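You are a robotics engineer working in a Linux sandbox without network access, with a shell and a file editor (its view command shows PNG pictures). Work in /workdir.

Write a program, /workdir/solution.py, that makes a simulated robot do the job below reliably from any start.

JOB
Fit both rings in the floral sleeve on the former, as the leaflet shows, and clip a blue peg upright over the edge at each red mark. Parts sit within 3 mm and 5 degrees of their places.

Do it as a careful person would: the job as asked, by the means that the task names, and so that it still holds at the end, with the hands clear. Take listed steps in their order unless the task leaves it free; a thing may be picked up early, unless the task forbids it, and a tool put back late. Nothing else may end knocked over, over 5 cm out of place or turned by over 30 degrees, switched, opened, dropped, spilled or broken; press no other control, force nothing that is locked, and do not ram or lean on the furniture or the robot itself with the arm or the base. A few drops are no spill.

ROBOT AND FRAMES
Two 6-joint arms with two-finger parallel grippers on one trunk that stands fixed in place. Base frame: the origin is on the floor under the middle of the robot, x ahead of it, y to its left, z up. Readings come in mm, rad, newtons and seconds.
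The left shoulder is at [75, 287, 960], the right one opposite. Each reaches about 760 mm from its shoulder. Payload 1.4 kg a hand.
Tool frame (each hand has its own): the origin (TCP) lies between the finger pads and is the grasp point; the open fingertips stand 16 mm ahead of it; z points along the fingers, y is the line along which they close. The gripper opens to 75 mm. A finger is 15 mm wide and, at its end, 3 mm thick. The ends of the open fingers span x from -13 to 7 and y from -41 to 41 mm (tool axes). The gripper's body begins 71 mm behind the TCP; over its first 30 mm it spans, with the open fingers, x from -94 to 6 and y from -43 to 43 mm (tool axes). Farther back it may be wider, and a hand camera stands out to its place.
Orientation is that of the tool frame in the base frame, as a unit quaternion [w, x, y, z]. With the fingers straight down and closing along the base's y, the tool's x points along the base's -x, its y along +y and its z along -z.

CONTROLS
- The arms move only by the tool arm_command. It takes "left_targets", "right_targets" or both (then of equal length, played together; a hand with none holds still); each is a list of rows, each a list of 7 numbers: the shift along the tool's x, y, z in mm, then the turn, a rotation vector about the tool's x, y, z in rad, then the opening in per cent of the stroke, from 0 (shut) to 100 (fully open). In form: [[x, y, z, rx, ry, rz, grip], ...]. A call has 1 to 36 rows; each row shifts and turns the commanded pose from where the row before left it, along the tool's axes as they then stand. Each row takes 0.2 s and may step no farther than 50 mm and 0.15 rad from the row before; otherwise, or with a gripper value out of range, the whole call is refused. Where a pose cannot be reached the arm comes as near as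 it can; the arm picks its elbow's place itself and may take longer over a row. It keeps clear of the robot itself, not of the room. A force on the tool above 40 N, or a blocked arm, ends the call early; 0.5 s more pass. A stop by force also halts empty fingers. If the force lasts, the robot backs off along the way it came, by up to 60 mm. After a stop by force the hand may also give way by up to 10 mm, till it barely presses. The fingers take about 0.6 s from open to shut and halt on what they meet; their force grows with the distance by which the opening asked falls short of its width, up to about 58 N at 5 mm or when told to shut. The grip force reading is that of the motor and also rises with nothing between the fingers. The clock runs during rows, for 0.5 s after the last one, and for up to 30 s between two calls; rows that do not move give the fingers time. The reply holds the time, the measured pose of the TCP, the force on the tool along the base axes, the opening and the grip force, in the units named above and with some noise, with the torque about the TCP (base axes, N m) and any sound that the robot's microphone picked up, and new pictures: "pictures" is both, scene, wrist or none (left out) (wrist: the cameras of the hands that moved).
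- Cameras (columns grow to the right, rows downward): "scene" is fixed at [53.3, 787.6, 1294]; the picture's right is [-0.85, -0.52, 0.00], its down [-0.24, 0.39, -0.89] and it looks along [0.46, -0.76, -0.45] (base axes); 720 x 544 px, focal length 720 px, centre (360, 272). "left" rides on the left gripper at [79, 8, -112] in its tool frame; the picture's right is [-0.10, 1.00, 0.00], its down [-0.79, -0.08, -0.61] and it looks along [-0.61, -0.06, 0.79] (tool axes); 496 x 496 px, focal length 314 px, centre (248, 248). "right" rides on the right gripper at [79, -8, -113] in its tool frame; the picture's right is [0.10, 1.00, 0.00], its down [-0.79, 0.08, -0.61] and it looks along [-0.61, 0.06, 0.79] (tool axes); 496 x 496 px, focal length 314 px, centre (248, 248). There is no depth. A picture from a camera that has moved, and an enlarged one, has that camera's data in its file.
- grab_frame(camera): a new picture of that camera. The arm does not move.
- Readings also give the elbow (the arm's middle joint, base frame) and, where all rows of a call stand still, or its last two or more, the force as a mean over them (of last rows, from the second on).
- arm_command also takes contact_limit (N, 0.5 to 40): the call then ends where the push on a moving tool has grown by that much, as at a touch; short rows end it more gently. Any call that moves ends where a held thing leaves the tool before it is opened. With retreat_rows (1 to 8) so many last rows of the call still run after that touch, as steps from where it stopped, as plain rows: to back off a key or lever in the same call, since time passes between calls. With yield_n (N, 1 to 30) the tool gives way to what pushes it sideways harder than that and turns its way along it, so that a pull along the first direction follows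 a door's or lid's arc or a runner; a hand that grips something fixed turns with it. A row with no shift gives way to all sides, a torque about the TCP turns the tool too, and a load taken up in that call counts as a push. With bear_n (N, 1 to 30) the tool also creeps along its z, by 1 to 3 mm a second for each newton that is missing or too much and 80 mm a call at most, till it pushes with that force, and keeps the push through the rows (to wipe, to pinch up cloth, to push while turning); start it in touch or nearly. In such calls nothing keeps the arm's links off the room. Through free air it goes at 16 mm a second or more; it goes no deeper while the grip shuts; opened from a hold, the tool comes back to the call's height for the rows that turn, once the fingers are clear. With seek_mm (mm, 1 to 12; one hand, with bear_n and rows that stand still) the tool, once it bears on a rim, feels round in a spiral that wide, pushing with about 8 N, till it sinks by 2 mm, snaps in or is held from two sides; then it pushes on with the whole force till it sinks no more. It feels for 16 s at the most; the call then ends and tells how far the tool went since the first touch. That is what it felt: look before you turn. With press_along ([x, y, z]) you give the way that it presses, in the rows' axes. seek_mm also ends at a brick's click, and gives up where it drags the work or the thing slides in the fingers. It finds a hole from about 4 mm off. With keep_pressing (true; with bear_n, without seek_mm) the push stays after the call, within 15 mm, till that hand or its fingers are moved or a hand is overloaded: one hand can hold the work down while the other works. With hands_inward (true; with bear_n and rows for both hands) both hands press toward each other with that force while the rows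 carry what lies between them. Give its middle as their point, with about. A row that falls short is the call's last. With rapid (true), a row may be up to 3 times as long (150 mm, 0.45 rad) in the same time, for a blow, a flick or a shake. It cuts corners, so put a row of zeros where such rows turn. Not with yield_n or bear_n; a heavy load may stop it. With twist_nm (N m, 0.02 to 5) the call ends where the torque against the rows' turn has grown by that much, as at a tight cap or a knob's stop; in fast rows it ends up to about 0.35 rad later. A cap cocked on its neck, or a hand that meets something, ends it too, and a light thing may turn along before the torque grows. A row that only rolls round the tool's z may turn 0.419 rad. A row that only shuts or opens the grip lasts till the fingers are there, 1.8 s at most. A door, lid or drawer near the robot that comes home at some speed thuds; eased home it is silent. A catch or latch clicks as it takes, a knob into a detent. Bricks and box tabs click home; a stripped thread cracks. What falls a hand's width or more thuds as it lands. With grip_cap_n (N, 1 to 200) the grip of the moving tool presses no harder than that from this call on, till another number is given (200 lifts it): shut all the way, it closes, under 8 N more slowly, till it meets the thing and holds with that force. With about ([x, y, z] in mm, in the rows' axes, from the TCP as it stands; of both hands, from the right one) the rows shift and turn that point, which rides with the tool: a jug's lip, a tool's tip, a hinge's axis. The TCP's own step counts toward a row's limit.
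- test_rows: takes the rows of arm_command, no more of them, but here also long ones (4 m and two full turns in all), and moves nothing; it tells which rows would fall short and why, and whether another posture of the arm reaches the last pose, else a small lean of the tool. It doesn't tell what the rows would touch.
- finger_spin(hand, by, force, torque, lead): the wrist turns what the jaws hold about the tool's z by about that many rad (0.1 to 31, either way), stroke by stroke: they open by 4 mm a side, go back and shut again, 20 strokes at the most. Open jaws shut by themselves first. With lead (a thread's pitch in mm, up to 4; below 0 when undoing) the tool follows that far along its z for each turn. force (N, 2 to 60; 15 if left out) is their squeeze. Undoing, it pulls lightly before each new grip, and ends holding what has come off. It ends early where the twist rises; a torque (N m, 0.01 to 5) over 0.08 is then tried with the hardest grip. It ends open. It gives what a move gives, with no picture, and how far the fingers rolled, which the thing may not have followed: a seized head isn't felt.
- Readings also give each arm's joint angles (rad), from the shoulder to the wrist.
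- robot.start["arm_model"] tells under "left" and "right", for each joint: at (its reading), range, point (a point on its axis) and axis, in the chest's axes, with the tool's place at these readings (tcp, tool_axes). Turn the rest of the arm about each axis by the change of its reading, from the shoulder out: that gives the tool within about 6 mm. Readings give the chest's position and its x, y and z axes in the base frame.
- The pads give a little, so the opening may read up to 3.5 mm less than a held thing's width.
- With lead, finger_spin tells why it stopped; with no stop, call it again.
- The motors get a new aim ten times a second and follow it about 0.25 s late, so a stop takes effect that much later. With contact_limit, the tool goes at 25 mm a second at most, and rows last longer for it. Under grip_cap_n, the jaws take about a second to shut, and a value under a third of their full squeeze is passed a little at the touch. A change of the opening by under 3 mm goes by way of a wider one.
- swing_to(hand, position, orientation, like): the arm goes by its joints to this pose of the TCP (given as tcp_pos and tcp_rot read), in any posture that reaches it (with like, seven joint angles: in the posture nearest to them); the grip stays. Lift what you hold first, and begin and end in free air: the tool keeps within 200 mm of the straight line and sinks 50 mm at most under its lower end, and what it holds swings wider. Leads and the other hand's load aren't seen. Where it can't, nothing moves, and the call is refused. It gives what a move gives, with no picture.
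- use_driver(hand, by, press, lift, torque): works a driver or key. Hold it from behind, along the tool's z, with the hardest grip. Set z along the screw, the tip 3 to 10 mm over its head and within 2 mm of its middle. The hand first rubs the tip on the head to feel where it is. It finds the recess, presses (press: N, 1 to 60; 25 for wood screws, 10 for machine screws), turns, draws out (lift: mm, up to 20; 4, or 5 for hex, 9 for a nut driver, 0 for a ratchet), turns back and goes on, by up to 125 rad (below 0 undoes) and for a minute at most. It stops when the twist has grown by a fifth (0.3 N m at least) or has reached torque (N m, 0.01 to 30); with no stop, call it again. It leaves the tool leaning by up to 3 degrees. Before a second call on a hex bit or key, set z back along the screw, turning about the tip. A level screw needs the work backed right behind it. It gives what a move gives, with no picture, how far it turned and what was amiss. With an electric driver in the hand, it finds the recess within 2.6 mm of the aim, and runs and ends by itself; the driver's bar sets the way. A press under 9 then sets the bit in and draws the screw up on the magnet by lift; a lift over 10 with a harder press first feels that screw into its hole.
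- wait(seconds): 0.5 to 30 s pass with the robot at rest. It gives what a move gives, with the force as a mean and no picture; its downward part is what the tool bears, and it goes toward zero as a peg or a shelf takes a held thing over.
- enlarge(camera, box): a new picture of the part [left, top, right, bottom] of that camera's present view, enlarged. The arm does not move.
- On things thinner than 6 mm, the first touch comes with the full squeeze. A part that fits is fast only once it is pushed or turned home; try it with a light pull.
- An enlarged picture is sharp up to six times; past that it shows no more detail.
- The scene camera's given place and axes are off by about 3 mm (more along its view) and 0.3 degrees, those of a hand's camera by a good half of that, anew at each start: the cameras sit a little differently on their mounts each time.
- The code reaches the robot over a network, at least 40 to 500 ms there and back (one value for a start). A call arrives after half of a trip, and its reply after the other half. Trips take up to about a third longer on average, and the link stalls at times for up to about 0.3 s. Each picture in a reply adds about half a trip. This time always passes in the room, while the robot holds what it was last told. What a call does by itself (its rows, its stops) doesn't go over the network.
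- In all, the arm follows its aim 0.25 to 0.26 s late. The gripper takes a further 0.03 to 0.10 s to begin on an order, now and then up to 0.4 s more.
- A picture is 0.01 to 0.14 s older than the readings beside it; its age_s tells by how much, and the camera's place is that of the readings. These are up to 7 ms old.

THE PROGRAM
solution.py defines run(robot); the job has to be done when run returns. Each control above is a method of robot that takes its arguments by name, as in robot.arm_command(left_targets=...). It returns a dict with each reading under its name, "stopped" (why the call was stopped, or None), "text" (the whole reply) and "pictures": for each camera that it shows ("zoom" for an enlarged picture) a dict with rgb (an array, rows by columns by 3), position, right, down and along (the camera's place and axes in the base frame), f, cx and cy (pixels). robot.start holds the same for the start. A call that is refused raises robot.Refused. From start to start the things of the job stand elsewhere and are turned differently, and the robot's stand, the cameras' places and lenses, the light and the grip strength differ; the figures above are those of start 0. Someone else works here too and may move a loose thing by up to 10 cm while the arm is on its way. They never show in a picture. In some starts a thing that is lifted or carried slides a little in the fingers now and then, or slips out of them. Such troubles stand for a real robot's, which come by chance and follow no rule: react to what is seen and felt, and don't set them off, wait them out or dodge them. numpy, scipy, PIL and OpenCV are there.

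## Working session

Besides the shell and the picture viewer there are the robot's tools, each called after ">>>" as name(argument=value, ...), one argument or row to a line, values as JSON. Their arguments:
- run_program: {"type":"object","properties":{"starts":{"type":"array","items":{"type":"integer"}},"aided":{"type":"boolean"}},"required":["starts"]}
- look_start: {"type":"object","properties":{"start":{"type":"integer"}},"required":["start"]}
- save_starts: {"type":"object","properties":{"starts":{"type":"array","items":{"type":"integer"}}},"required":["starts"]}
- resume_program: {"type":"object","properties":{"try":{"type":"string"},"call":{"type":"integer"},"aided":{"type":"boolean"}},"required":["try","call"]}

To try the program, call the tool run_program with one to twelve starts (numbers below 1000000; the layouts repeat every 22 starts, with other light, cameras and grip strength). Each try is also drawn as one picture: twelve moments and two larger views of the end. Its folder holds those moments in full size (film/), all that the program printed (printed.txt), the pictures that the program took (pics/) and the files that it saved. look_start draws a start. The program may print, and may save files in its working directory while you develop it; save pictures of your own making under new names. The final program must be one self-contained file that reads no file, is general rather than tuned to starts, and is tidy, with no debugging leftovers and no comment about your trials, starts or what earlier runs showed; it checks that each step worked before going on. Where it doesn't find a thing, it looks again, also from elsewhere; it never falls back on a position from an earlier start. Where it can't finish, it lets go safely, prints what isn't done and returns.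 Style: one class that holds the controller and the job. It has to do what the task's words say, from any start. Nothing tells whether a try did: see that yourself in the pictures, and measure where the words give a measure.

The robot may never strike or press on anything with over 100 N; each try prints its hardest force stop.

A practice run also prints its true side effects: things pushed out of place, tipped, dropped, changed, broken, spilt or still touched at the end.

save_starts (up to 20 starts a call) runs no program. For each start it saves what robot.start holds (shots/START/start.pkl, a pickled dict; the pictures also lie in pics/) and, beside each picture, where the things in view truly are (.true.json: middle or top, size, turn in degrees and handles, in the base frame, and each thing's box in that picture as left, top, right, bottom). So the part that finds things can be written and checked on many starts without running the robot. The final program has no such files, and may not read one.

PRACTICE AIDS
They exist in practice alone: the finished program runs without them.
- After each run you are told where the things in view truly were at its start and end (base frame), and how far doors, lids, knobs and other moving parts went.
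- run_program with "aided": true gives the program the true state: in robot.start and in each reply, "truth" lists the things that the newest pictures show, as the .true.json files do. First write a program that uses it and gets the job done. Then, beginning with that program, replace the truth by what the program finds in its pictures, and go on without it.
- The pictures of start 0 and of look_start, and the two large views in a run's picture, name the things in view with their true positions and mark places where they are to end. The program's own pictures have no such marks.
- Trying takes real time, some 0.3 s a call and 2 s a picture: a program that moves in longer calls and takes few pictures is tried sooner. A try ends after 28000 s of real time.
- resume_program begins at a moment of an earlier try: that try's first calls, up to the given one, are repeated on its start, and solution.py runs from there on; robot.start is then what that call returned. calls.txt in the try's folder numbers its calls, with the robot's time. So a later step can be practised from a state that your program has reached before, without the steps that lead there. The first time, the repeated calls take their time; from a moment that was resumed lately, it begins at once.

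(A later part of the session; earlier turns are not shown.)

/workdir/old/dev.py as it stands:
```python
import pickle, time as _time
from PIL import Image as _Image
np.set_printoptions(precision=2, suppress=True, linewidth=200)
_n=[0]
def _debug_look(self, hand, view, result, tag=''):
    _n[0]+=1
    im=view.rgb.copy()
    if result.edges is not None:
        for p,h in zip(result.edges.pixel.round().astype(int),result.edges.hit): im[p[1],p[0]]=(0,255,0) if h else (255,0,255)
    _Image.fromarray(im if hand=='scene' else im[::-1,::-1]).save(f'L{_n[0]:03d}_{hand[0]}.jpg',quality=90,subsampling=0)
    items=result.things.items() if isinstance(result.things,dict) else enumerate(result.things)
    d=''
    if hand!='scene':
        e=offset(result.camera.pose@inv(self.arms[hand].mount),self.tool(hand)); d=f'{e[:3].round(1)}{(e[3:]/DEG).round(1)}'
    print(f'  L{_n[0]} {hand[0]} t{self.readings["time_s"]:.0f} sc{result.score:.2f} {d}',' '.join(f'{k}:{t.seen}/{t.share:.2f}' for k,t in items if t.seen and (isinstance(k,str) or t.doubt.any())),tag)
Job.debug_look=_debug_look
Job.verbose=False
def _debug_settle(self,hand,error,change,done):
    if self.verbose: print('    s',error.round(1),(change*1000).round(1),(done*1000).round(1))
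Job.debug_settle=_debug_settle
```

```bash
cd /workdir && cat core.py
```

```text
from kit import *

HANDS = ('left', 'right')
STROKE = 75.0
FRICTION = np.array([5, 13, 10, 10, 5.5, 4.5]) * 1e-3    # how far each joint trails its command, rad
ROUGHNESS = np.array([2, 2.5, 4, 2, 1.5, 1.5]) * 1e-3    # how exactly a joint can be set, rad
PLAY = np.array([4, 1, 1, 1, 2, 2]) * 1e-3               # half the play between motor and link, rad
JOINT_SETS = [np.array(s, bool) for s in product((0, 1), repeat=6)][1:]
BOARD_HEIGHT = 750.0                                     # a first guess at a table top; the pictures correct it


class Trouble(Exception):
    """A step did not work."""


def other(hand):
    return HANDS[hand == 'left']


def found(item, share=0.7, count=25):
    return item.seen >= count and item.share >= share


class Job:
    def __init__(self, robot):
        self.robot = robot
        self.readings = dict(robot.start)
        self.board = np.eye(4)
        self.world = {}
        self.arms = {}
        for hand in HANDS:
            chain = calibrate_chain(make_chain(robot.start, hand))
            self.arms[hand] = Rec(chain=chain, q=chain.at, aim=chain.at, lag=np.outer(FRICTION, [-1, 1]),
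                                  way=np.zeros(6), play=np.zeros(6), travel=np.zeros(6), grip=100.0,
                                  sightings=[], held=None, load=None, lens=make_view(robot.start['pictures'][hand]))
        self.note(robot.start)
        for arm in self.arms.values():
            arm.mount = inv(forward(arm.chain, arm.q)[0]) @ arm.lens.pose

    # ------------------------------------------------------------ readings and their errors

    def note(self, reply):
        """Takes in a reply; the joint readings are sharpened with the tool's finer position."""
        self.readings.update(reply)
        for hand, arm in self.arms.items():
            q = np.array(self.readings[hand + '_joint angles'])[JOINTS]
            w, x, y, z = self.readings[hand + '_tcp_rot']
            read = pose(self.readings[hand + '_tcp_pos'], Rotation.from_quat([x, y, z, w]).as_matrix())
            tool, jacobian = forward(arm.chain, q)
            weight = 1 / spread(0.12, 0.05)
            a = jacobian * weight[:, None]
            q = q + np.linalg.solve(a.T @ a + np.eye(6) / 0.5e-3 ** 2, a.T @ (offset(read, tool) * weight))
            change = q - arm.q
            arm.play = np.clip(arm.play + change / PLAY, -1, 1)
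            arm.travel = arm.travel + np.where(np.abs(change) > 0.8e-3, np.abs(change), 0)
            arm.q = q
        return reply

    def width(self, hand):
        return self.readings[hand + '_grip_width']

    def posture(self, hand, q, play=None):
        """The tool's pose as read (board frame), and the terms in which the reading's error is modelled."""
        arm = self.arms[hand]
        tool, jacobian = forward(arm.chain, q)
        base = carry(tool[:3, 3] - arm.chain.points[0])
        own = np.kron(np.eye(2), tool[:3, :3])
        load = (carry(tool[:3, :3] @ [-44, 0, -120]) @ jacobian)[2] / 500
        terms = np.c_[jacobian * 2.5 * DEG, base * spread(15, 2), own * spread(3, 1), jacobian * load * DEG,
                      jacobian * (q - arm.chain.at) * 0.7 * DEG, jacobian * PLAY * (arm.play if play is None else play)]
        to_board = np.kron(np.eye(2), self.board[:3, :3].T)
        return Rec(q=q, pose=inv(self.board) @ tool, terms=to_board @ terms, jacobian=to_board @ jacobian,
                   travel=arm.travel + np.abs(q - arm.q))

    @staticmethod
    def stacked(postures):
        return Rec(**{key: np.array([vars(p)[key] for p in postures]) for key in ('q', 'terms', 'jacobian', 'travel')})

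    @staticmethod
    def kinship(a, b):
        """Covariance of the reading errors between two stacks of postures."""
        near = np.exp(-0.5 * ((a.q[:, None] - b.q) ** 2).sum(2) / 0.6 ** 2)
        recent = np.exp(-np.abs(a.travel[:, None] - b.travel) / 0.02) * (0.3 * PLAY) ** 2
        out = (a.jacobian[:, None] * recent[:, :, None]) @ b.jacobian.transpose(0, 2, 1)
        out = (out + near[:, :, None, None] * doubt(1.5, 0.3)).transpose(0, 2, 1, 3).reshape(6 * len(a.q), -1)
        return out + a.terms.reshape(len(out), -1) @ b.terms.reshape(6 * len(b.q), -1).T

    def learn(self, hand, tool, point, unsure):
        """Adds a sighting of where the tool truly is, with the covariance that it has about that point."""
        arm = self.arms[hand]
        here = self.posture(hand, arm.q)
        lever = carry(tool[:3, 3] - point)
        here.error, here.doubt = offset(tool, here.pose), lever @ unsure @ lever.T + doubt(0.1, 0.03)
        if len(arm.sightings) >= 40:
            qs = np.array([s.q for s in arm.sightings] + [arm.q])
            gaps = np.linalg.norm(qs[:, None] - qs, axis=2) + np.tril(np.full((len(qs),) * 2, 99.0))
            del arm.sightings[gaps.min(1)[:-4].argmin()]
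        arm.sightings.append(here)
        arm.stack = self.stacked(arm.sightings)
        arm.precision = np.linalg.inv(self.kinship(arm.stack, arm.stack) + block_diag(*[s.doubt for s in arm.sightings]))
        arm.weights = arm.precision @ np.concatenate([s.error for s in arm.sightings])

    def truly(self, hand, here):
        arm = self.arms[hand]
        return nudge(here.pose, self.kinship(self.stacked([here]), arm.stack) @ arm.weights) if arm.sightings else here.pose

    def tool(self, hand):
        """The tool's true pose in the board's frame."""
        return self.truly(hand, self.posture(hand, self.arms[hand].q))

    def tool_doubt(self, hand, point):
        """The covariance of the tool's pose, about that point."""
        arm = self.arms[hand]
        here = self.posture(hand, arm.q)
        unsure = self.kinship(self.stacked([here]), self.stacked([here]))
        if arm.sightings:
            link = self.kinship(self.stacked([here]), arm.stack)
            unsure = unsure - link @ arm.precision @ link.T
        lever = carry(point - self.truly(hand, here)[:3, 3])
        return lever @ unsure @ lever.T

    def solve(self, hand, goal, rounds=2):
        """Joint readings at which the tool truly stands at the goal, with the reach and joint room to spare."""
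        chain = self.arms[hand].chain
        read = goal
        for _ in range(rounds):
            here = self.posture(hand, inverse(chain, self.board @ read)[0], np.zeros(6))
            read = goal @ inv(self.truly(hand, here)) @ here.pose
        return inverse(chain, self.board @ read)

    # ------------------------------------------------------------ planning

    def shoulder(self, hand):
        return apply(inv(self.board), self.arms[hand].chain.points[0])

    def reaches(self, hand, *goals, spare=9.0):
        for goal in goals:
            _, reach, room = self.solve(hand, goal, 1)
            if reach < spare or room < spare / 200:
                return False
        return True

    def leaned(self, hand, goal, pivot):
        """The goal, with the fingers tipped up about the pivot no more than the arm's reach asks for."""
        for extra in np.arange(0, 20, 1.0) * DEG:
            result = about(pivot, -goal[:3, 1] * extra) @ goal
            if self.reaches(hand, result, spare=7):
                return result
        raise Trouble('a place is out of reach')

    def clearance(self, hand, tool, width, *touched):
        """How near the hand comes there to the table and to the things that it is not meant to touch."""
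        camera = self.arms[hand].mount[:3, 3] + list(product((-11, 11), repeat=3))
        points = apply(tool, np.r_[hand_points(width), camera])
        return min([points[:, 2].min() + 12] + [gap(item, points) for name, item in self.world.items()
                                                 if name not in touched])

    def vantage(self, hand, target, aside=0.0, distance=330.0, dip=40 * DEG):
        """A pose from which the hand's camera sees the target, below its fingers."""
        heading = bearing(target - self.shoulder(hand)) + aside
        axes = tool_axes(heading, 65 * DEG - dip)
        for far in np.arange(distance, 700, 15):
            eye = target + far * (np.sin(dip) * Z - np.cos(dip) * spoke(heading))
            goal = pose(eye - axes @ self.arms[hand].mount[:3, 3], axes)
            if self.reaches(hand, goal, spare=20):
                return goal
        raise Trouble('no place to look from')

    # ------------------------------------------------------------ moving

    def send(self, hand, aims, rest=0, **options):
        """Commands these joint angles, a row or more each, then rests for some rows."""
        arm = self.arms[hand]
        rows, aims, last = [], list(aims), forward(arm.chain, arm.aim)[0]
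        while aims:
            here = forward(arm.chain, aims[0])[0]
            step = inv(last) @ here
            row = np.r_[step[:3, 3], rotvec(step[:3, :3]), arm.grip]
            if np.linalg.norm(row[:3]) > 49 or np.linalg.norm(row[3:6]) > 0.148:
                aims.insert(0, (arm.aim + aims[0]) / 2)
            else:
                rows.append(row)
                last, arm.aim = here, aims.pop(0)
        rows += [np.r_[np.zeros(6), arm.grip]] * rest
        for part in np.array_split(np.array(rows), (len(rows) + 35) // 36):
            reply = self.note(self.robot.arm_command(**{hand + '_targets': part.tolist()}, **options))
            if reply['stopped']:
                self.debug('STOP', reply['text'])
                self.swing(hand, arm.q)
                raise Trouble(f'the {hand} arm was stopped: {reply["stopped"]}')

    def swing(self, hand, q):
        """Goes to these joint angles by swing_to, which also fixes what the arm is commanded to."""
        arm = self.arms[hand]
        goal = forward(arm.chain, q)[0]
        x, y, z, w = Rotation.from_matrix(goal[:3, :3]).as_quat()
        self.note(self.robot.swing_to(hand=hand, position=goal[:3, 3].tolist(), orientation=[w, x, y, z],
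                                      like=np.insert(q, 2, 0.0).tolist()))
        arm.aim = q

    def follow(self, hand, way_points, pace, rest=0):
        """Runs through joint way points, leading each joint by its friction; pace is mm a row."""
        arm = self.arms[hand]
        began, last, lead, aims = arm.q, arm.q, arm.aim - arm.q, []
        for q in way_points:
            change = q - last
            going = np.abs(change) > 0.3e-3
            arm.way = np.where(going, np.sign(change), arm.way)
            lead = np.where(going, arm.lag[np.arange(6), (change > 0).astype(int)], lead)
            count = int(np.linalg.norm((forward(arm.chain, q)[1] @ change)[:3]) / pace * 0.9) + 1
            aims += [np.clip(last + change * (k + 1) / count + lead, *arm.chain.limits.T) for k in range(count)]
            last = q
        self.send(hand, aims, rest)
        return arm.q - began

    def go(self, hand, *goals, pace=42.0):
        """Moves along straight lines through the goals."""
        last, way_points = self.tool(hand), []
        for goal in goals:
            step = offset(goal, last)
            count = int(max(np.linalg.norm(step[:3]) / 42, np.linalg.norm(step[3:]) / 0.125)) + 1
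            way_points += [self.solve(hand, nudge(last, step * (k + 1) / count))[0] for k in range(count)]
            last = goal
        self.debug_go(hand, goals)
        self.follow(hand, way_points, pace)

    def rise(self, hand, height, pace=12.0):
        """Moves straight up or down with the three joints that work in the arm's upright plane."""
        arm = self.arms[hand]
        tool = self.tool(hand)
        heights = np.linspace(0, height, int(abs(height) / pace) + 2)
        qs = np.array([self.solve(hand, raised(tool, h))[0] for h in heights])
        self.follow(hand, arm.q + (qs[1:] - qs[0]) * [0, 1, 1, 1, 0, 0], pace)

    def settle(self, hand, goal, within, point=(0, 0, 0), axes=np.eye(3), tries=5):
        """Brings a point of the tool to its goal by small moves of few joints; within is a spread along the axes."""
        arm = self.arms[hand]
        scale = np.kron(np.eye(2), axes.T) / within[:, None]
        for attempt in range(tries + 1):
            tool = self.tool(hand)
            error = scale @ offset(goal @ pose(point), tool @ pose(point))
            if np.abs(error).max() < 1 or attempt == tries:
                self.debug_settled(hand, attempt, error * within)
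                return np.abs(error).max() < 1
            rates = scale @ carry(tool[:3, :3] @ point) @ self.posture(hand, arm.q).jacobian
            options = []
            for used in JOINT_SETS:
                change = np.zeros(6)
                a = rates[:, used]
                change[used] = np.linalg.solve(a.T @ a + np.eye(used.sum()) / 0.1 ** 2, a.T @ error)
                rough = ROUGHNESS * used * np.where(change * arm.way < 0, 0.5, 0.35)
                options.append((((error - rates @ change) ** 2).sum() + ((rates * rough) ** 2).sum(), change))
            change = min(options, key=lambda option: option[0])[1]
            change += PLAY * (np.sign(change) - arm.play) * (change != 0) * [1, 0, 0, 0, 0, 0]
            done = self.follow(hand, [arm.q + change], pace=8.0)
            side = (np.arange(6), (change > 0).astype(int))
            short = np.clip(change - done, -4e-3, 4e-3) * (np.abs(change) > 0.3e-3)
            arm.lag[side] = np.clip(arm.lag[side] + 0.4 * short, -2.2 * FRICTION, 2.2 * FRICTION)
            self.debug_settle(hand, error, change, done)

    def set_grip(self, hand, width, **options):
        self.arms[hand].grip = float(np.clip(100 * width / STROKE, 0, 100))
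        self.send(hand, [], 1, **options)

    # ------------------------------------------------------------ looking

    def snap(self, hand, point=None, size=None):
        """A new picture of that hand's camera; with a point, enlarged to show that size around it."""
        if point is None:
            return make_view(self.note(self.robot.grab_frame(camera=hand))['pictures'][hand])
        arm = self.arms[hand]
        camera = self.tool(hand) @ arm.mount
        half = np.clip(arm.lens.f * size / 2 / apply(inv(camera), point)[2], arm.lens.size.min() / 12, arm.lens.size.min() / 2)
        middle = np.clip(project(arm.lens, camera, point), half, arm.lens.size - half)
        box = [int(n) for n in np.r_[middle - half, middle + half]]
        return make_view(self.note(self.robot.enlarge(camera=hand, box=box))['pictures']['zoom'])

    def camera(self, hand):
        """That hand's camera as expected, with what rides in front of it."""
        arm = self.arms[hand]
        place = self.tool(hand) @ arm.mount
        screens = [thing(hand_solids(self.width(hand)), np.eye(4))] + [arm.load] * (arm.held is not None)
        return Rec(pose=place, doubt=self.tool_doubt(hand, place[:3, 3]) + doubt(0.5, 0.15),
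                   screens=[reframed(s, inv(arm.mount)) for s in screens])

    def carried(self, hand):
        """What that hand holds, in the board's frame."""
        return reframed(self.arms[hand].load, self.tool(hand))

    def match(self, hand, view, camera, things):
        """Fits the named things to a picture; the other things only hide."""
        screens = [item for name, item in self.world.items() if name not in things]
        screens.append(thing(hand_solids(self.width(other(hand)) + 2), self.tool(other(hand))))
        result = fit(view, camera, list(things.values()), screens)
        result.things = dict(zip(things, result.things))
        return result

    def look(self, hand, point=None, size=None, view=None):
        """Takes a picture and learns from it where the hands, the things and what is held truly are."""
        arm = self.arms[hand]
        view = view or self.snap(hand, point, size)
        things = {name: moved(item, item.pose, item.doubt + item.slack) for name, item in self.world.items()}
        result = self.match(hand, view, self.camera(hand), things)
        self.debug_look(hand, view, result)
        result.view, result.good = view, result.score > 0.42
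        if result.good:
            self.learn(hand, result.camera.pose @ inv(arm.mount), result.camera.pose[:3, 3], result.camera.doubt)
        for name, item in result.things.items():
            if result.good and found(item, 0.55):
                self.world[name] = item
            else:
                self.world[name].seen, self.world[name].share = item.seen, item.share * result.good
        result.camera.doubt = np.zeros((6, 6))
        result.camera.screens = result.camera.screens[:1]
        for holder in HANDS:
            if self.arms[holder].held is not None and (result.good or holder == hand):
                self.track(holder, hand, result)
        return result

    def track(self, holder, hand, result):
        """Finds what a hand holds in a picture, and shares out the news between the hand's pose and its hold."""
        arm = self.arms[holder]
        load = self.carried(holder)
        load.doubt = load.doubt + load.slack
        if holder == hand:
            camera = moved(result.camera, self.tool(hand) @ arm.mount)
            before = load.doubt
        else:
            camera = result.camera
            before = load.doubt + self.tool_doubt(holder, load.pose[:3, 3]) + doubt(0.2, 0.1)
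        outcome = self.match(hand, result.view, camera, {'load': moved(load, load.pose, before)})
        self.debug_look(hand, result.view, outcome, load)
        seen = outcome.things['load']
        if found(seen, 0.55):
            if holder != hand:
                self.learn(holder, seen.pose @ inv(arm.load.pose), seen.pose[:3, 3], seen.doubt + load.doubt)
                gain = load.doubt @ np.linalg.inv(before)
                seen.doubt = load.doubt - gain @ (before - seen.doubt) @ gain.T
            arm.load = reframed(seen, inv(self.tool(holder)))
        arm.load.seen, arm.load.share = seen.seen, seen.share

    def calibrate_camera(self, hand, view):
        """Finds where the camera sits on its mount from the open fingers in its picture."""
        arm = self.arms[hand]
        camera = Rec(pose=arm.mount, doubt=doubt(2.5, 0), screens=[])
        result = fit(view, camera, [thing(finger_contours(self.width(hand)), np.eye(4))])
        self.debug('mount', hand, result.camera.pose[:3, 3], arm.mount[:3, 3], result.score)
        if found(result.things[0]):
            arm.mount = result.camera.pose
        return found(result.things[0])
```

```bash
cd /workdir && cat job.py dev.py m1.py build.py
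```

```text
    # ------------------------------------------------------------ finding things

    def furnish(self):
        """The kit as it is laid out on its board."""
        flat = doubt([0.3, 0.3, 0], [0, 0, 0.2])
        self.world = {'board': thing(board_solids(), np.eye(4)),
                      'former': thing(former_solids(), np.eye(4), doubt([0.5, 0.5, 0], [0, 0, 1]), flat),
                      'plain': thing(ring_solids(False), pose(PLAIN_REST), doubt([1, 1, 0], 0), flat),
                      'spoked': thing(ring_solids(True), pose(SPOKED_REST), doubt([1, 1, 0], [0, 0, 1]), flat)}
        self.world.update({slot: thing(peg_solids(PEG_ON_RAIL), racked_peg(slot)) for slot in range(9)})

    def board_from(self, hand, view):
        """Looks for the board in a picture, beginning at its row of blue pegs."""
        arm = self.arms[hand]
        eye = forward(arm.chain, arm.q)[0] @ arm.mount
        rack = np.mean(PEG_SLOTS, 0)
        for pixels in blue_patches(view):
            points = cast(view, eye, pixels, BOARD_HEIGHT + rack[2])
            along = np.linalg.eigh(np.cov(points[:, :2].T))[1][:, 1]
            ends = np.percentile(points[:, :2] @ along, [1, 99])
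            if not 150 < ends[1] - ends[0] < 450:
                continue
            middle = points.mean(0) + np.r_[along, 0] * (ends.mean() - points.mean(0)[:2] @ along)
            facing = wrap(bearing(along) + np.pi / 2, np.pi)
            for yaw in facing + np.array([0, -7, 7, 180]) * DEG:
                place = inv(pose(middle, yaw=yaw) @ pose(-rack)) @ eye
                lever = carry(place[:3, 3] - rack)
                camera = Rec(pose=place, doubt=lever @ doubt(12, 3) @ lever.T, screens=self.camera(hand).screens)
                result = fit(view, camera, list(self.world.values()))
                self.debug_look(hand, view, result)
                if found(result.things[0], 0.72, 200) and found(result.things[1], 0.8, 150):
                    yaw = yaw_of(eye @ inv(result.camera.pose))
                    self.board = pose(eye[:3, 3], yaw=yaw) @ pose(-result.camera.pose[:3, 3])
                    self.learn(hand, result.camera.pose @ inv(arm.mount), result.camera.pose[:3, 3], result.camera.doubt)
                    return True
        return False

    def register(self, hand):
        """Ties the second arm's readings to the board; its first picture may lie far from where it is expected."""
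        arm = self.arms[hand]
        for aside, distance in ((0, 480), (-15, 420), (15, 520)):
            self.go(hand, self.vantage(hand, np.array([-40, 0, 40.0]), aside * DEG, distance))
            view, camera = self.snap(hand), self.camera(hand)
            for pan, nod in sorted(product((0, -6, 6), (0, -6, 6)), key=np.linalg.norm):
                seed = moved(camera, camera.pose @ pose(axes=turn(np.array([nod, pan, 0]) * DEG)))
                result = self.match(hand, view, seed, self.world)
                self.debug_look(hand, view, result)
                if found(result.things['board'], 0.72, 150) and found(result.things['former'], 0.8, 200):
                    self.learn(hand, result.camera.pose @ inv(arm.mount), result.camera.pose[:3, 3], result.camera.doubt)
                    return view
        raise Trouble(f'the {hand} camera does not find the board')

    def survey(self):
        """Finds the board, and ties both arms to it."""
        def scan(hand, y, heading):
            place = pose([330, y, BOARD_HEIGHT + 280], tool_axes(heading * DEG, 15 * DEG))
            self.swing(hand, inverse(self.arms[hand].chain, place)[0])
            return self.snap(hand)

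        self.furnish()
        calibrated = self.calibrate_camera('left', scan('left', 330, 0))
        for y, heading in ((-300, 10), (-340, 25), (-380, -5), (-200, 25), (-200, -15)):
            view = scan('right', y, heading)
            self.calibrate_camera('right', view)
            if self.board_from('right', view):
                break
        else:
            raise Trouble('the board is not found')
        view = self.register('left')
        if not calibrated:
            self.calibrate_camera('left', view)
        self.world['sleeve'] = thing(sleeve_solids(), pose([0, 190, 0]), doubt([3, 3, 0], 0), doubt([0.3, 0.3, 0], 0))
        self.locate('left', 'sleeve')

    def sweep(self, hand, name, sight, radius):
        """Searches a picture for a thing that is not where it was, within that radius."""
        item = self.world[name]
        grid = np.array(list(product(np.arange(-radius, radius + 1, 45.0), repeat=2)))
        best = None
        for x, y in grid[np.argsort(np.linalg.norm(grid, axis=1))]:
            height, unsure = (0, doubt([18, 18, 0], 0)) if name == 'sleeve' else (9, doubt([18, 18, 6], [3, 3, 0]))
            place = item.pose[:3, 3] * [1, 1, 0] + [x, y, height]
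            if np.hypot(x, y) > radius + 15 or np.hypot(*place[:2]) < 90:
                continue
            for yaw in np.array([0, 40, 80] if name == 'spoked' else [0]) * DEG:
                seed = moved(item, pose(place, yaw=yaw_of(item.pose) + yaw), unsure + doubt(0, [0, 0, 10 * (name == 'spoked')]))
                trial = self.match(hand, sight.view, sight.camera, {name: seed})
                if found(trial.things[name], 0.7, 100) and (best is None or trial.score > best.score):
                    best = trial
            if best and best.things[name].share > 0.93:
                break
        if best:
            self.debug_look(hand, sight.view, best)
            self.world[name] = best.things[name]
        return best is not None

    def locate(self, hand, name):
        """Looks at a loose thing, and for it if it has been moved."""
        for aside, distance, radius in ((0, 400, 135), (20, 470, 180), (-20, 520, 270)):
            target = self.world[name].pose[:3, 3] * [1, 1, 0] + Z * 40
            self.go(hand, self.vantage(hand, target, aside * DEG, distance, 45 * DEG))
            sight = self.look(hand)
            if sight.good and (found(self.world[name], 0.85, 100) or self.sweep(hand, name, sight, radius)):
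                return
        raise Trouble(f'the {NAMES[name]} is not found')

    # ------------------------------------------------------------ picking up and setting down

    def take(self, hand, name, grasp, width):
        """Comes down on a thing from above, looks whether it is still there, and shuts the fingers on it."""
        arm = self.arms[hand]
        arm.grip = 100 * width / STROKE
        before = self.world[name].pose
        self.go(hand, raised(grasp, max(self.tool(hand)[2, 3] - grasp[2, 3] - 60, 130)), raised(grasp, 55))
        for height in (22, 0):
            self.look(hand)
            item = self.world[name]
            if not found(item, 0.62) or np.linalg.norm(item.pose[:3, 3] - before[:3, 3]) > 8:
                self.go(hand, raised(grasp, 130))
                raise Trouble(f'the {NAMES[name]} has moved')
            goal = raised(pose(item.pose[:3, 3] - before[:3, 3]) @ grasp, height)
            if height:
                self.go(hand, goal, pace=20)
        self.settle(hand, raised(goal, 18), spread([2, 1.5, 6], 2), CORNER, tool_axes(bearing(goal[:3, 1]) - np.pi / 2, 0))
        self.rise(hand, goal[2, 3] - self.tool(hand)[2, 3] + 1)
        self.settle(hand, goal, spread([2, 1.5, 1], 1.5), CORNER, tool_axes(bearing(goal[:3, 1]) - np.pi / 2, 0), tries=3)
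        self.set_grip(hand, 0)
        self.debug('grip', self.width(hand), self.readings[hand + '_finger_force'])
        tool = self.tool(hand)
        sideways = ((apply(tool, CORNER) - apply(goal, CORNER)) @ tool[:3, 1]) * tool[:3, 1]
        item = self.world.pop(name)
        arm.held, arm.load = name, reframed(moved(item, pose(sideways) @ item.pose), inv(tool))
        arm.load.slack = doubt(0.3, 0.3)
        self.unsure_hold(hand)

    def unsure_hold(self, hand, shift=1.0, turn_deg=3.0):
        """Allows for the held thing having slid or turned between the finger tips."""
        load = self.arms[hand].load
        lever = carry(load.pose[:3, 3] - CORNER)
        load.doubt = lever @ doubt(shift, turn_deg) @ lever.T

    def let_go(self, hand, width):
        arm = self.arms[hand]
        name, item = arm.held, self.carried(hand)
        self.set_grip(hand, width)
        self.world[name], arm.held, arm.load = item, None, None

    def holding(self, hand, place):
        """The tool's pose that puts a round thing that it holds upright there, without turning it round."""
        load = self.carried(hand)
        upright = turn(np.cross(load.pose[:3, 2], Z)) @ load.pose[:3, :3]
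        return pose(place, upright) @ inv(self.arms[hand].load.pose)

    def watch(self, hand, point, size, own=True):
        """Looks at what the hand holds with the other hand's camera and with its own."""
        load, sightings = self.arms[hand].held, []
        for eye in [hand] * own + [other(hand)]:
            self.look(eye, *((None, None) if eye == hand else (point, size)))
            sightings.append(found(self.arms[hand].load, 0.55))
        if not any(sightings):
            raise Trouble(f'the {NAMES.get(load, "peg")} is not in the fingers')

    def rim_plan(self, hand, name, radius, height, depth, lowest, steepest):
        """A pinch on a round thing's edge, and the heading with which it can be brought down on the former."""
        facing = bearing(-self.shoulder(hand))
        tilts = np.arange(30, 80, 2) * DEG
        options = [(next((t for t in tilts if self.reaches(hand, rim_pinch(radius, lowest + height, depth, h, -1, t), spare=14)), 9), h)
                   for h in facing - np.array([35, 30, 25, 20]) * DEG]
        need, heading = min(options)
        place = self.world[name].pose
        best = None
        for tilt in np.arange(min(need, steepest), steepest + 1e-3, 3 * DEG):
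            for aside in np.array([0, -12, 12, -24, 24, -36, -48, -60]) * DEG:
                toward = bearing(place[:3, 3] - self.shoulder(hand)) - yaw_of(place)
                grasp = place @ rim_pinch(radius, height, depth, toward - 12 * DEG + aside, -1, tilt)
                if self.reaches(hand, grasp, raised(grasp, 55)):
                    room = min(self.clearance(hand, grasp, 22, name), 6)
                    if best is None or room > best[0] + 0.5:
                        best = room, grasp, tilt
            if best and best[0] >= 6:
                break
        if best is None or best[0] < 0.5:
            raise Trouble(f'the {NAMES[name]} cannot be reached')
        self.debug('plan', name, need / DEG, heading / DEG, best[0], best[2] / DEG)
        return best[1], heading

    def lower_round(self, hand, heading, height):
        """Carries the held ring or sleeve over the former's posts and down round them to that height."""
        arm = self.arms[hand]

        def stage(z, pitch):
            tool = self.holding(hand, self.world['former'].pose[:3, 3] + Z * z)
            tool = about(self.world['former'].pose[:3, 3], Z * wrap(heading + np.pi / 2 - bearing(tool[:3, 1]))) @ tool
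            return self.leaned(hand, tool, apply(tool, arm.load.pose[:3, 3]))

        above = POST_TOP + 35
        start = self.carried(hand).pose[:3, 3]
        self.rise(hand, 25)
        self.go(hand, self.leaned(hand, raised(self.tool(hand), above - start[2] - 25), start + Z * above), stage(above, 0))
        self.unsure_hold(hand, 1.5, 5)
        self.watch(hand, np.array([0, 0, 150.0]), 420)
        self.go(hand, stage(above - 15, 0), stage(100, 0), stage(height + 12, 0), pace=25)
        for attempt in range(5):
            self.watch(hand, np.array([0, 0, 60.0]), 260, own=attempt == 0)
            goal = stage(height, 0)
            error = offset(goal @ arm.load.pose, self.carried(hand).pose)
            self.debug('lower', error[:3], error[3:] / DEG)
            if np.hypot(*error[:2]) < 1.3 and abs(error[2]) < 2 and np.hypot(*error[3:5]) < 1 * DEG:
                break
            self.settle(hand, goal, spread([0.7, 0.7, 1.2], [0.6, 0.6, 3]), arm.load.pose[:3, 3])

    # ------------------------------------------------------------ the rings and the sleeve

    def on_former(self, name, height):
        """How far a thing lies from its place on the former, and how far it leans."""
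        place = self.world[name].pose
        error = place[:3, 3] - self.world['former'].pose[:3, 3] - Z * height
        self.debug('placed', name, error, lean_of(place) / DEG, self.world[name].seen, self.world[name].share)
        return np.hypot(*error[:2]), error[2], lean_of(place)

    def fit_plain_ring(self):
        self.go('right', self.vantage('right', Z * 80, 28 * DEG, 420))
        self.look('right')
        self.locate('left', 'plain')
        grasp, heading = self.rim_plan('left', 'plain', RING, 0, 5, STEP_TOP + 7, 58 * DEG)
        self.take('left', 'plain', grasp, 22)
        self.lower_round('left', heading, STEP_TOP + 7.5)
        self.let_go('left', 9)
        self.go('left', self.leaned('left', raised(self.tool('left'), 140), self.tool('left')[:3, 3] + Z * 140), pace=30)
        self.world['plain'] = moved(self.world['plain'], raised(self.world['former'].pose, LEDGE + WIRE + 1), doubt([1, 1, 2], [1.5, 1.5, 0]))
        self.look('right', Z * 30, 220)
        self.on_former('plain', LEDGE + WIRE)

    def fit_sleeve(self):
        self.locate('left', 'sleeve')
        grasp, heading = self.rim_plan('left', 'sleeve', SLEEVE - 0.3, SLEEVE_HEIGHT, 8, LEDGE + 10, 72 * DEG)
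        self.take('left', 'sleeve', grasp, 16)
        self.lower_round('left', heading, LEDGE + 9)
        self.rise('left', LEDGE - 3 - self.carried('left').pose[2, 3], pace=4)
        self.watch('left', Z * 70, 260, own=False)
        self.let_go('left', 12)
        self.rise('left', 25)
        self.world['sleeve'].doubt = doubt([1, 1, 1], [1, 1, 0])
        self.look('right', Z * 70, 260)
        self.on_former('sleeve', LEDGE)

    def fit_spoked_ring(self):
        hand = 'right'
        arm = self.arms[hand]
        self.go('left', self.vantage('left', Z * RIM, -8 * DEG, 400, 36 * DEG))
        self.look('left')
        self.locate(hand, 'spoked')
        rest, seat = self.world['spoked'].pose, raised(self.world['former'].pose, SEAT)
        seat = seat @ pose(yaw=120 * DEG * round((yaw_of(rest) - yaw_of(seat)) / (120 * DEG)))
        facing = bearing(-self.shoulder(hand)) - yaw_of(seat)
        holds = (pinch(Z * 3.0, facing + aside * DEG, tilt * DEG) for tilt in range(25, 63) for aside in (-5, 0, -10, -15))
        hold = next((h for h in holds if self.reaches(hand, rest @ h, raised(seat @ h, 10))
                     and self.clearance(hand, rest @ h, 54, 'spoked') > 1), None)
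        if hold is None:
            raise Trouble('the spoked ring cannot be brought to the former')
        self.debug('hold', np.arccos(-hold[2, 2]) / DEG, self.clearance(hand, rest @ hold, 54, 'spoked'))
        self.take(hand, 'spoked', rest @ hold, 54)

        def stage(z):
            middle = (self.world['former'].pose[:3, 3] + apply(self.world['sleeve'].pose, Z * SLEEVE_HEIGHT)) / 2
            place = pose([*middle[:2], SEAT + z], seat[:3, :3])
            return self.leaned(hand, place @ inv(arm.load.pose), place[:3, 3])

        self.rise(hand, 25)
        self.go(hand, raised(self.tool(hand), SEAT + 25 - rest[2, 3]), stage(45), stage(24))
        self.unsure_hold(hand, 1.5, 3)
        for attempt in range(5):
            self.watch(hand, Z * RIM, 220, own=attempt == 0)
            error = offset(stage(12) @ arm.load.pose, self.carried(hand).pose)
            self.debug('lower', error[:3], error[3:] / DEG)
            if np.hypot(*error[:2]) < 1.2 and abs(error[2]) < 3 and np.linalg.norm(error[3:]) < 1.5 * DEG:
                break
            self.settle(hand, stage(12), spread([0.7, 0.7, 2], 0.8), arm.load.pose[:3, 3])
        self.rise(hand, SEAT - 4 - self.carried(hand).pose[2, 3], pace=4)
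        self.watch(hand, Z * RIM, 220, own=False)
        self.let_go(hand, 52)
        self.rise(hand, 30)
        self.world['spoked'].doubt = doubt(1, 1)
        self.world['sleeve'].doubt = doubt([1, 1, 0.5], [0.5, 0.5, 0])
        self.look('left', Z * RIM, 220)
        self.on_former('spoked', SEAT)
        self.on_former('sleeve', LEDGE)


NAMES = {'plain': 'plain ring', 'sleeve': 'sleeve', 'spoked': 'spoked ring'}
import pickle, base64, zlib, time as _time, traceback
from PIL import Image as _Image
np.set_printoptions(precision=2, suppress=True, linewidth=220)
_n=[0]
_log=open('log.txt','w',buffering=1)
def _debug(self,*a):
    print(f'[{self.robot.count} t{self.readings.get("time_s",0):.0f}]',*[round(float(x),2) if isinstance(x,(float,np.floating)) else x for x in a],file=_log)
Job.debug=_debug
_last=[None,None]
def _debug_look(self, hand, view, result, load=None):
    if load is None or _last[0] is not view:
        _n[0]+=1; _last[0]=view; _last[1]=view.rgb.copy()
    im=_last[1]
    if result.edges is not None:
        for p,h in zip(result.edges.pixel.round().astype(int),result.edges.hit): im[p[1],p[0]]=((0,255,0) if load is None else (255,255,0)) if h else (255,0,255)
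    _Image.fromarray(im[::-1,::-1]).save(f'L{_n[0]:03d}_{hand[0]}.jpg',quality=90,subsampling=0)
    items=result.things.items() if isinstance(result.things,dict) else zip(self.world,result.things)
    e=offset(result.camera.pose@inv(self.arms[hand].mount),self.tool(hand)) if load is None else offset(result.things['load'].pose,load.pose)
    self.debug(f'  L{_n[0]}{hand[0]} sc{result.score:.2f} {e[:3].round(1)}{(e[3:]/DEG).round(1)}',' '.join(f'{k}:{t.seen}/{t.share:.2f}' for k,t in items if t.seen and (isinstance(k,str) or t.doubt.any())))
Job.debug_look=_debug_look
Job.verbose=False
def _debug_settle(self,hand,error,change,done):
    if self.verbose: self.debug('    s',error.round(1),(change*1000).round(1),(done*1000).round(1))
Job.debug_settle=_debug_settle
Job.debug_settled=lambda self,hand,n,e: self.debug('   settled',n,e[:3].round(1),(e[3:]/DEG).round(1))
def _debug_go(self,hand,goals):
    p=[self.solve(hand,g)[1:] for g in goals]
    if min(x[0] for x in p)<3 or min(x[1] for x in p)<0.0: self.debug('UNREACH',hand,np.array(p).round(2).tolist())
Job.debug_go=_debug_go
class Counted:
    def __init__(s,robot,count=0): s._r=robot; s.count=count; s.start=robot.start; s.Refused=robot.Refused; s.truth={}
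    def __getattr__(s,n):
        f=getattr(s._r,n)
        def g(*a,**k):
            s.count+=1
            return f(*a,**k)
        return g
def save(j,tag):
    d=dict(vars(j)); r=d.pop('robot'); d['readings']={k:v for k,v in d['readings'].items() if k not in('pictures','truth')}
    for a in j.arms.values(): a.lens=Rec(f=a.lens.f,centre=a.lens.centre,size=a.lens.size)
    open(f'state_{r.count}_{tag}.pkl','wb').write(pickle.dumps((r.count,d))); j.debug('=== saved',tag)
def restore(robot,blob):
    count,d=pickle.loads(zlib.decompress(base64.b64decode(blob)))
    j=Job.__new__(Job); vars(j).update(d); j.robot=Counted(robot,count); return j
def begin(robot):
    return restore(robot,STATE) if STATE else Job(Counted(robot))
def run(robot):
    j=begin(robot)
    for step in ('survey','fit_plain_ring','fit_sleeve','fit_spoked_ring'):
        getattr(j,step)(); save(j,step)
import sys,re,base64,zlib
# usage: build.py main.py [state.pkl]
files=['vis.py','arm.py','kit.py','core.py','job.py','dev.py',sys.argv[1]]
parts=[open(f).read() for f in files]
out=parts[0]
for f,p in zip(files[1:],parts[1:]):
    p=re.sub(r'^from (vis|arm|kit|core|job) import \*\n','',p,flags=re.M)
    out+=p if f=='job.py' else '\n\n'+p.lstrip('\n')
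out+='\nSTATE=%r\n'%(base64.b64encode(zlib.compress(open(sys.argv[2],'rb').read())).decode() if len(sys.argv)>2 else '')
open('solution.py','w').write(out)
```

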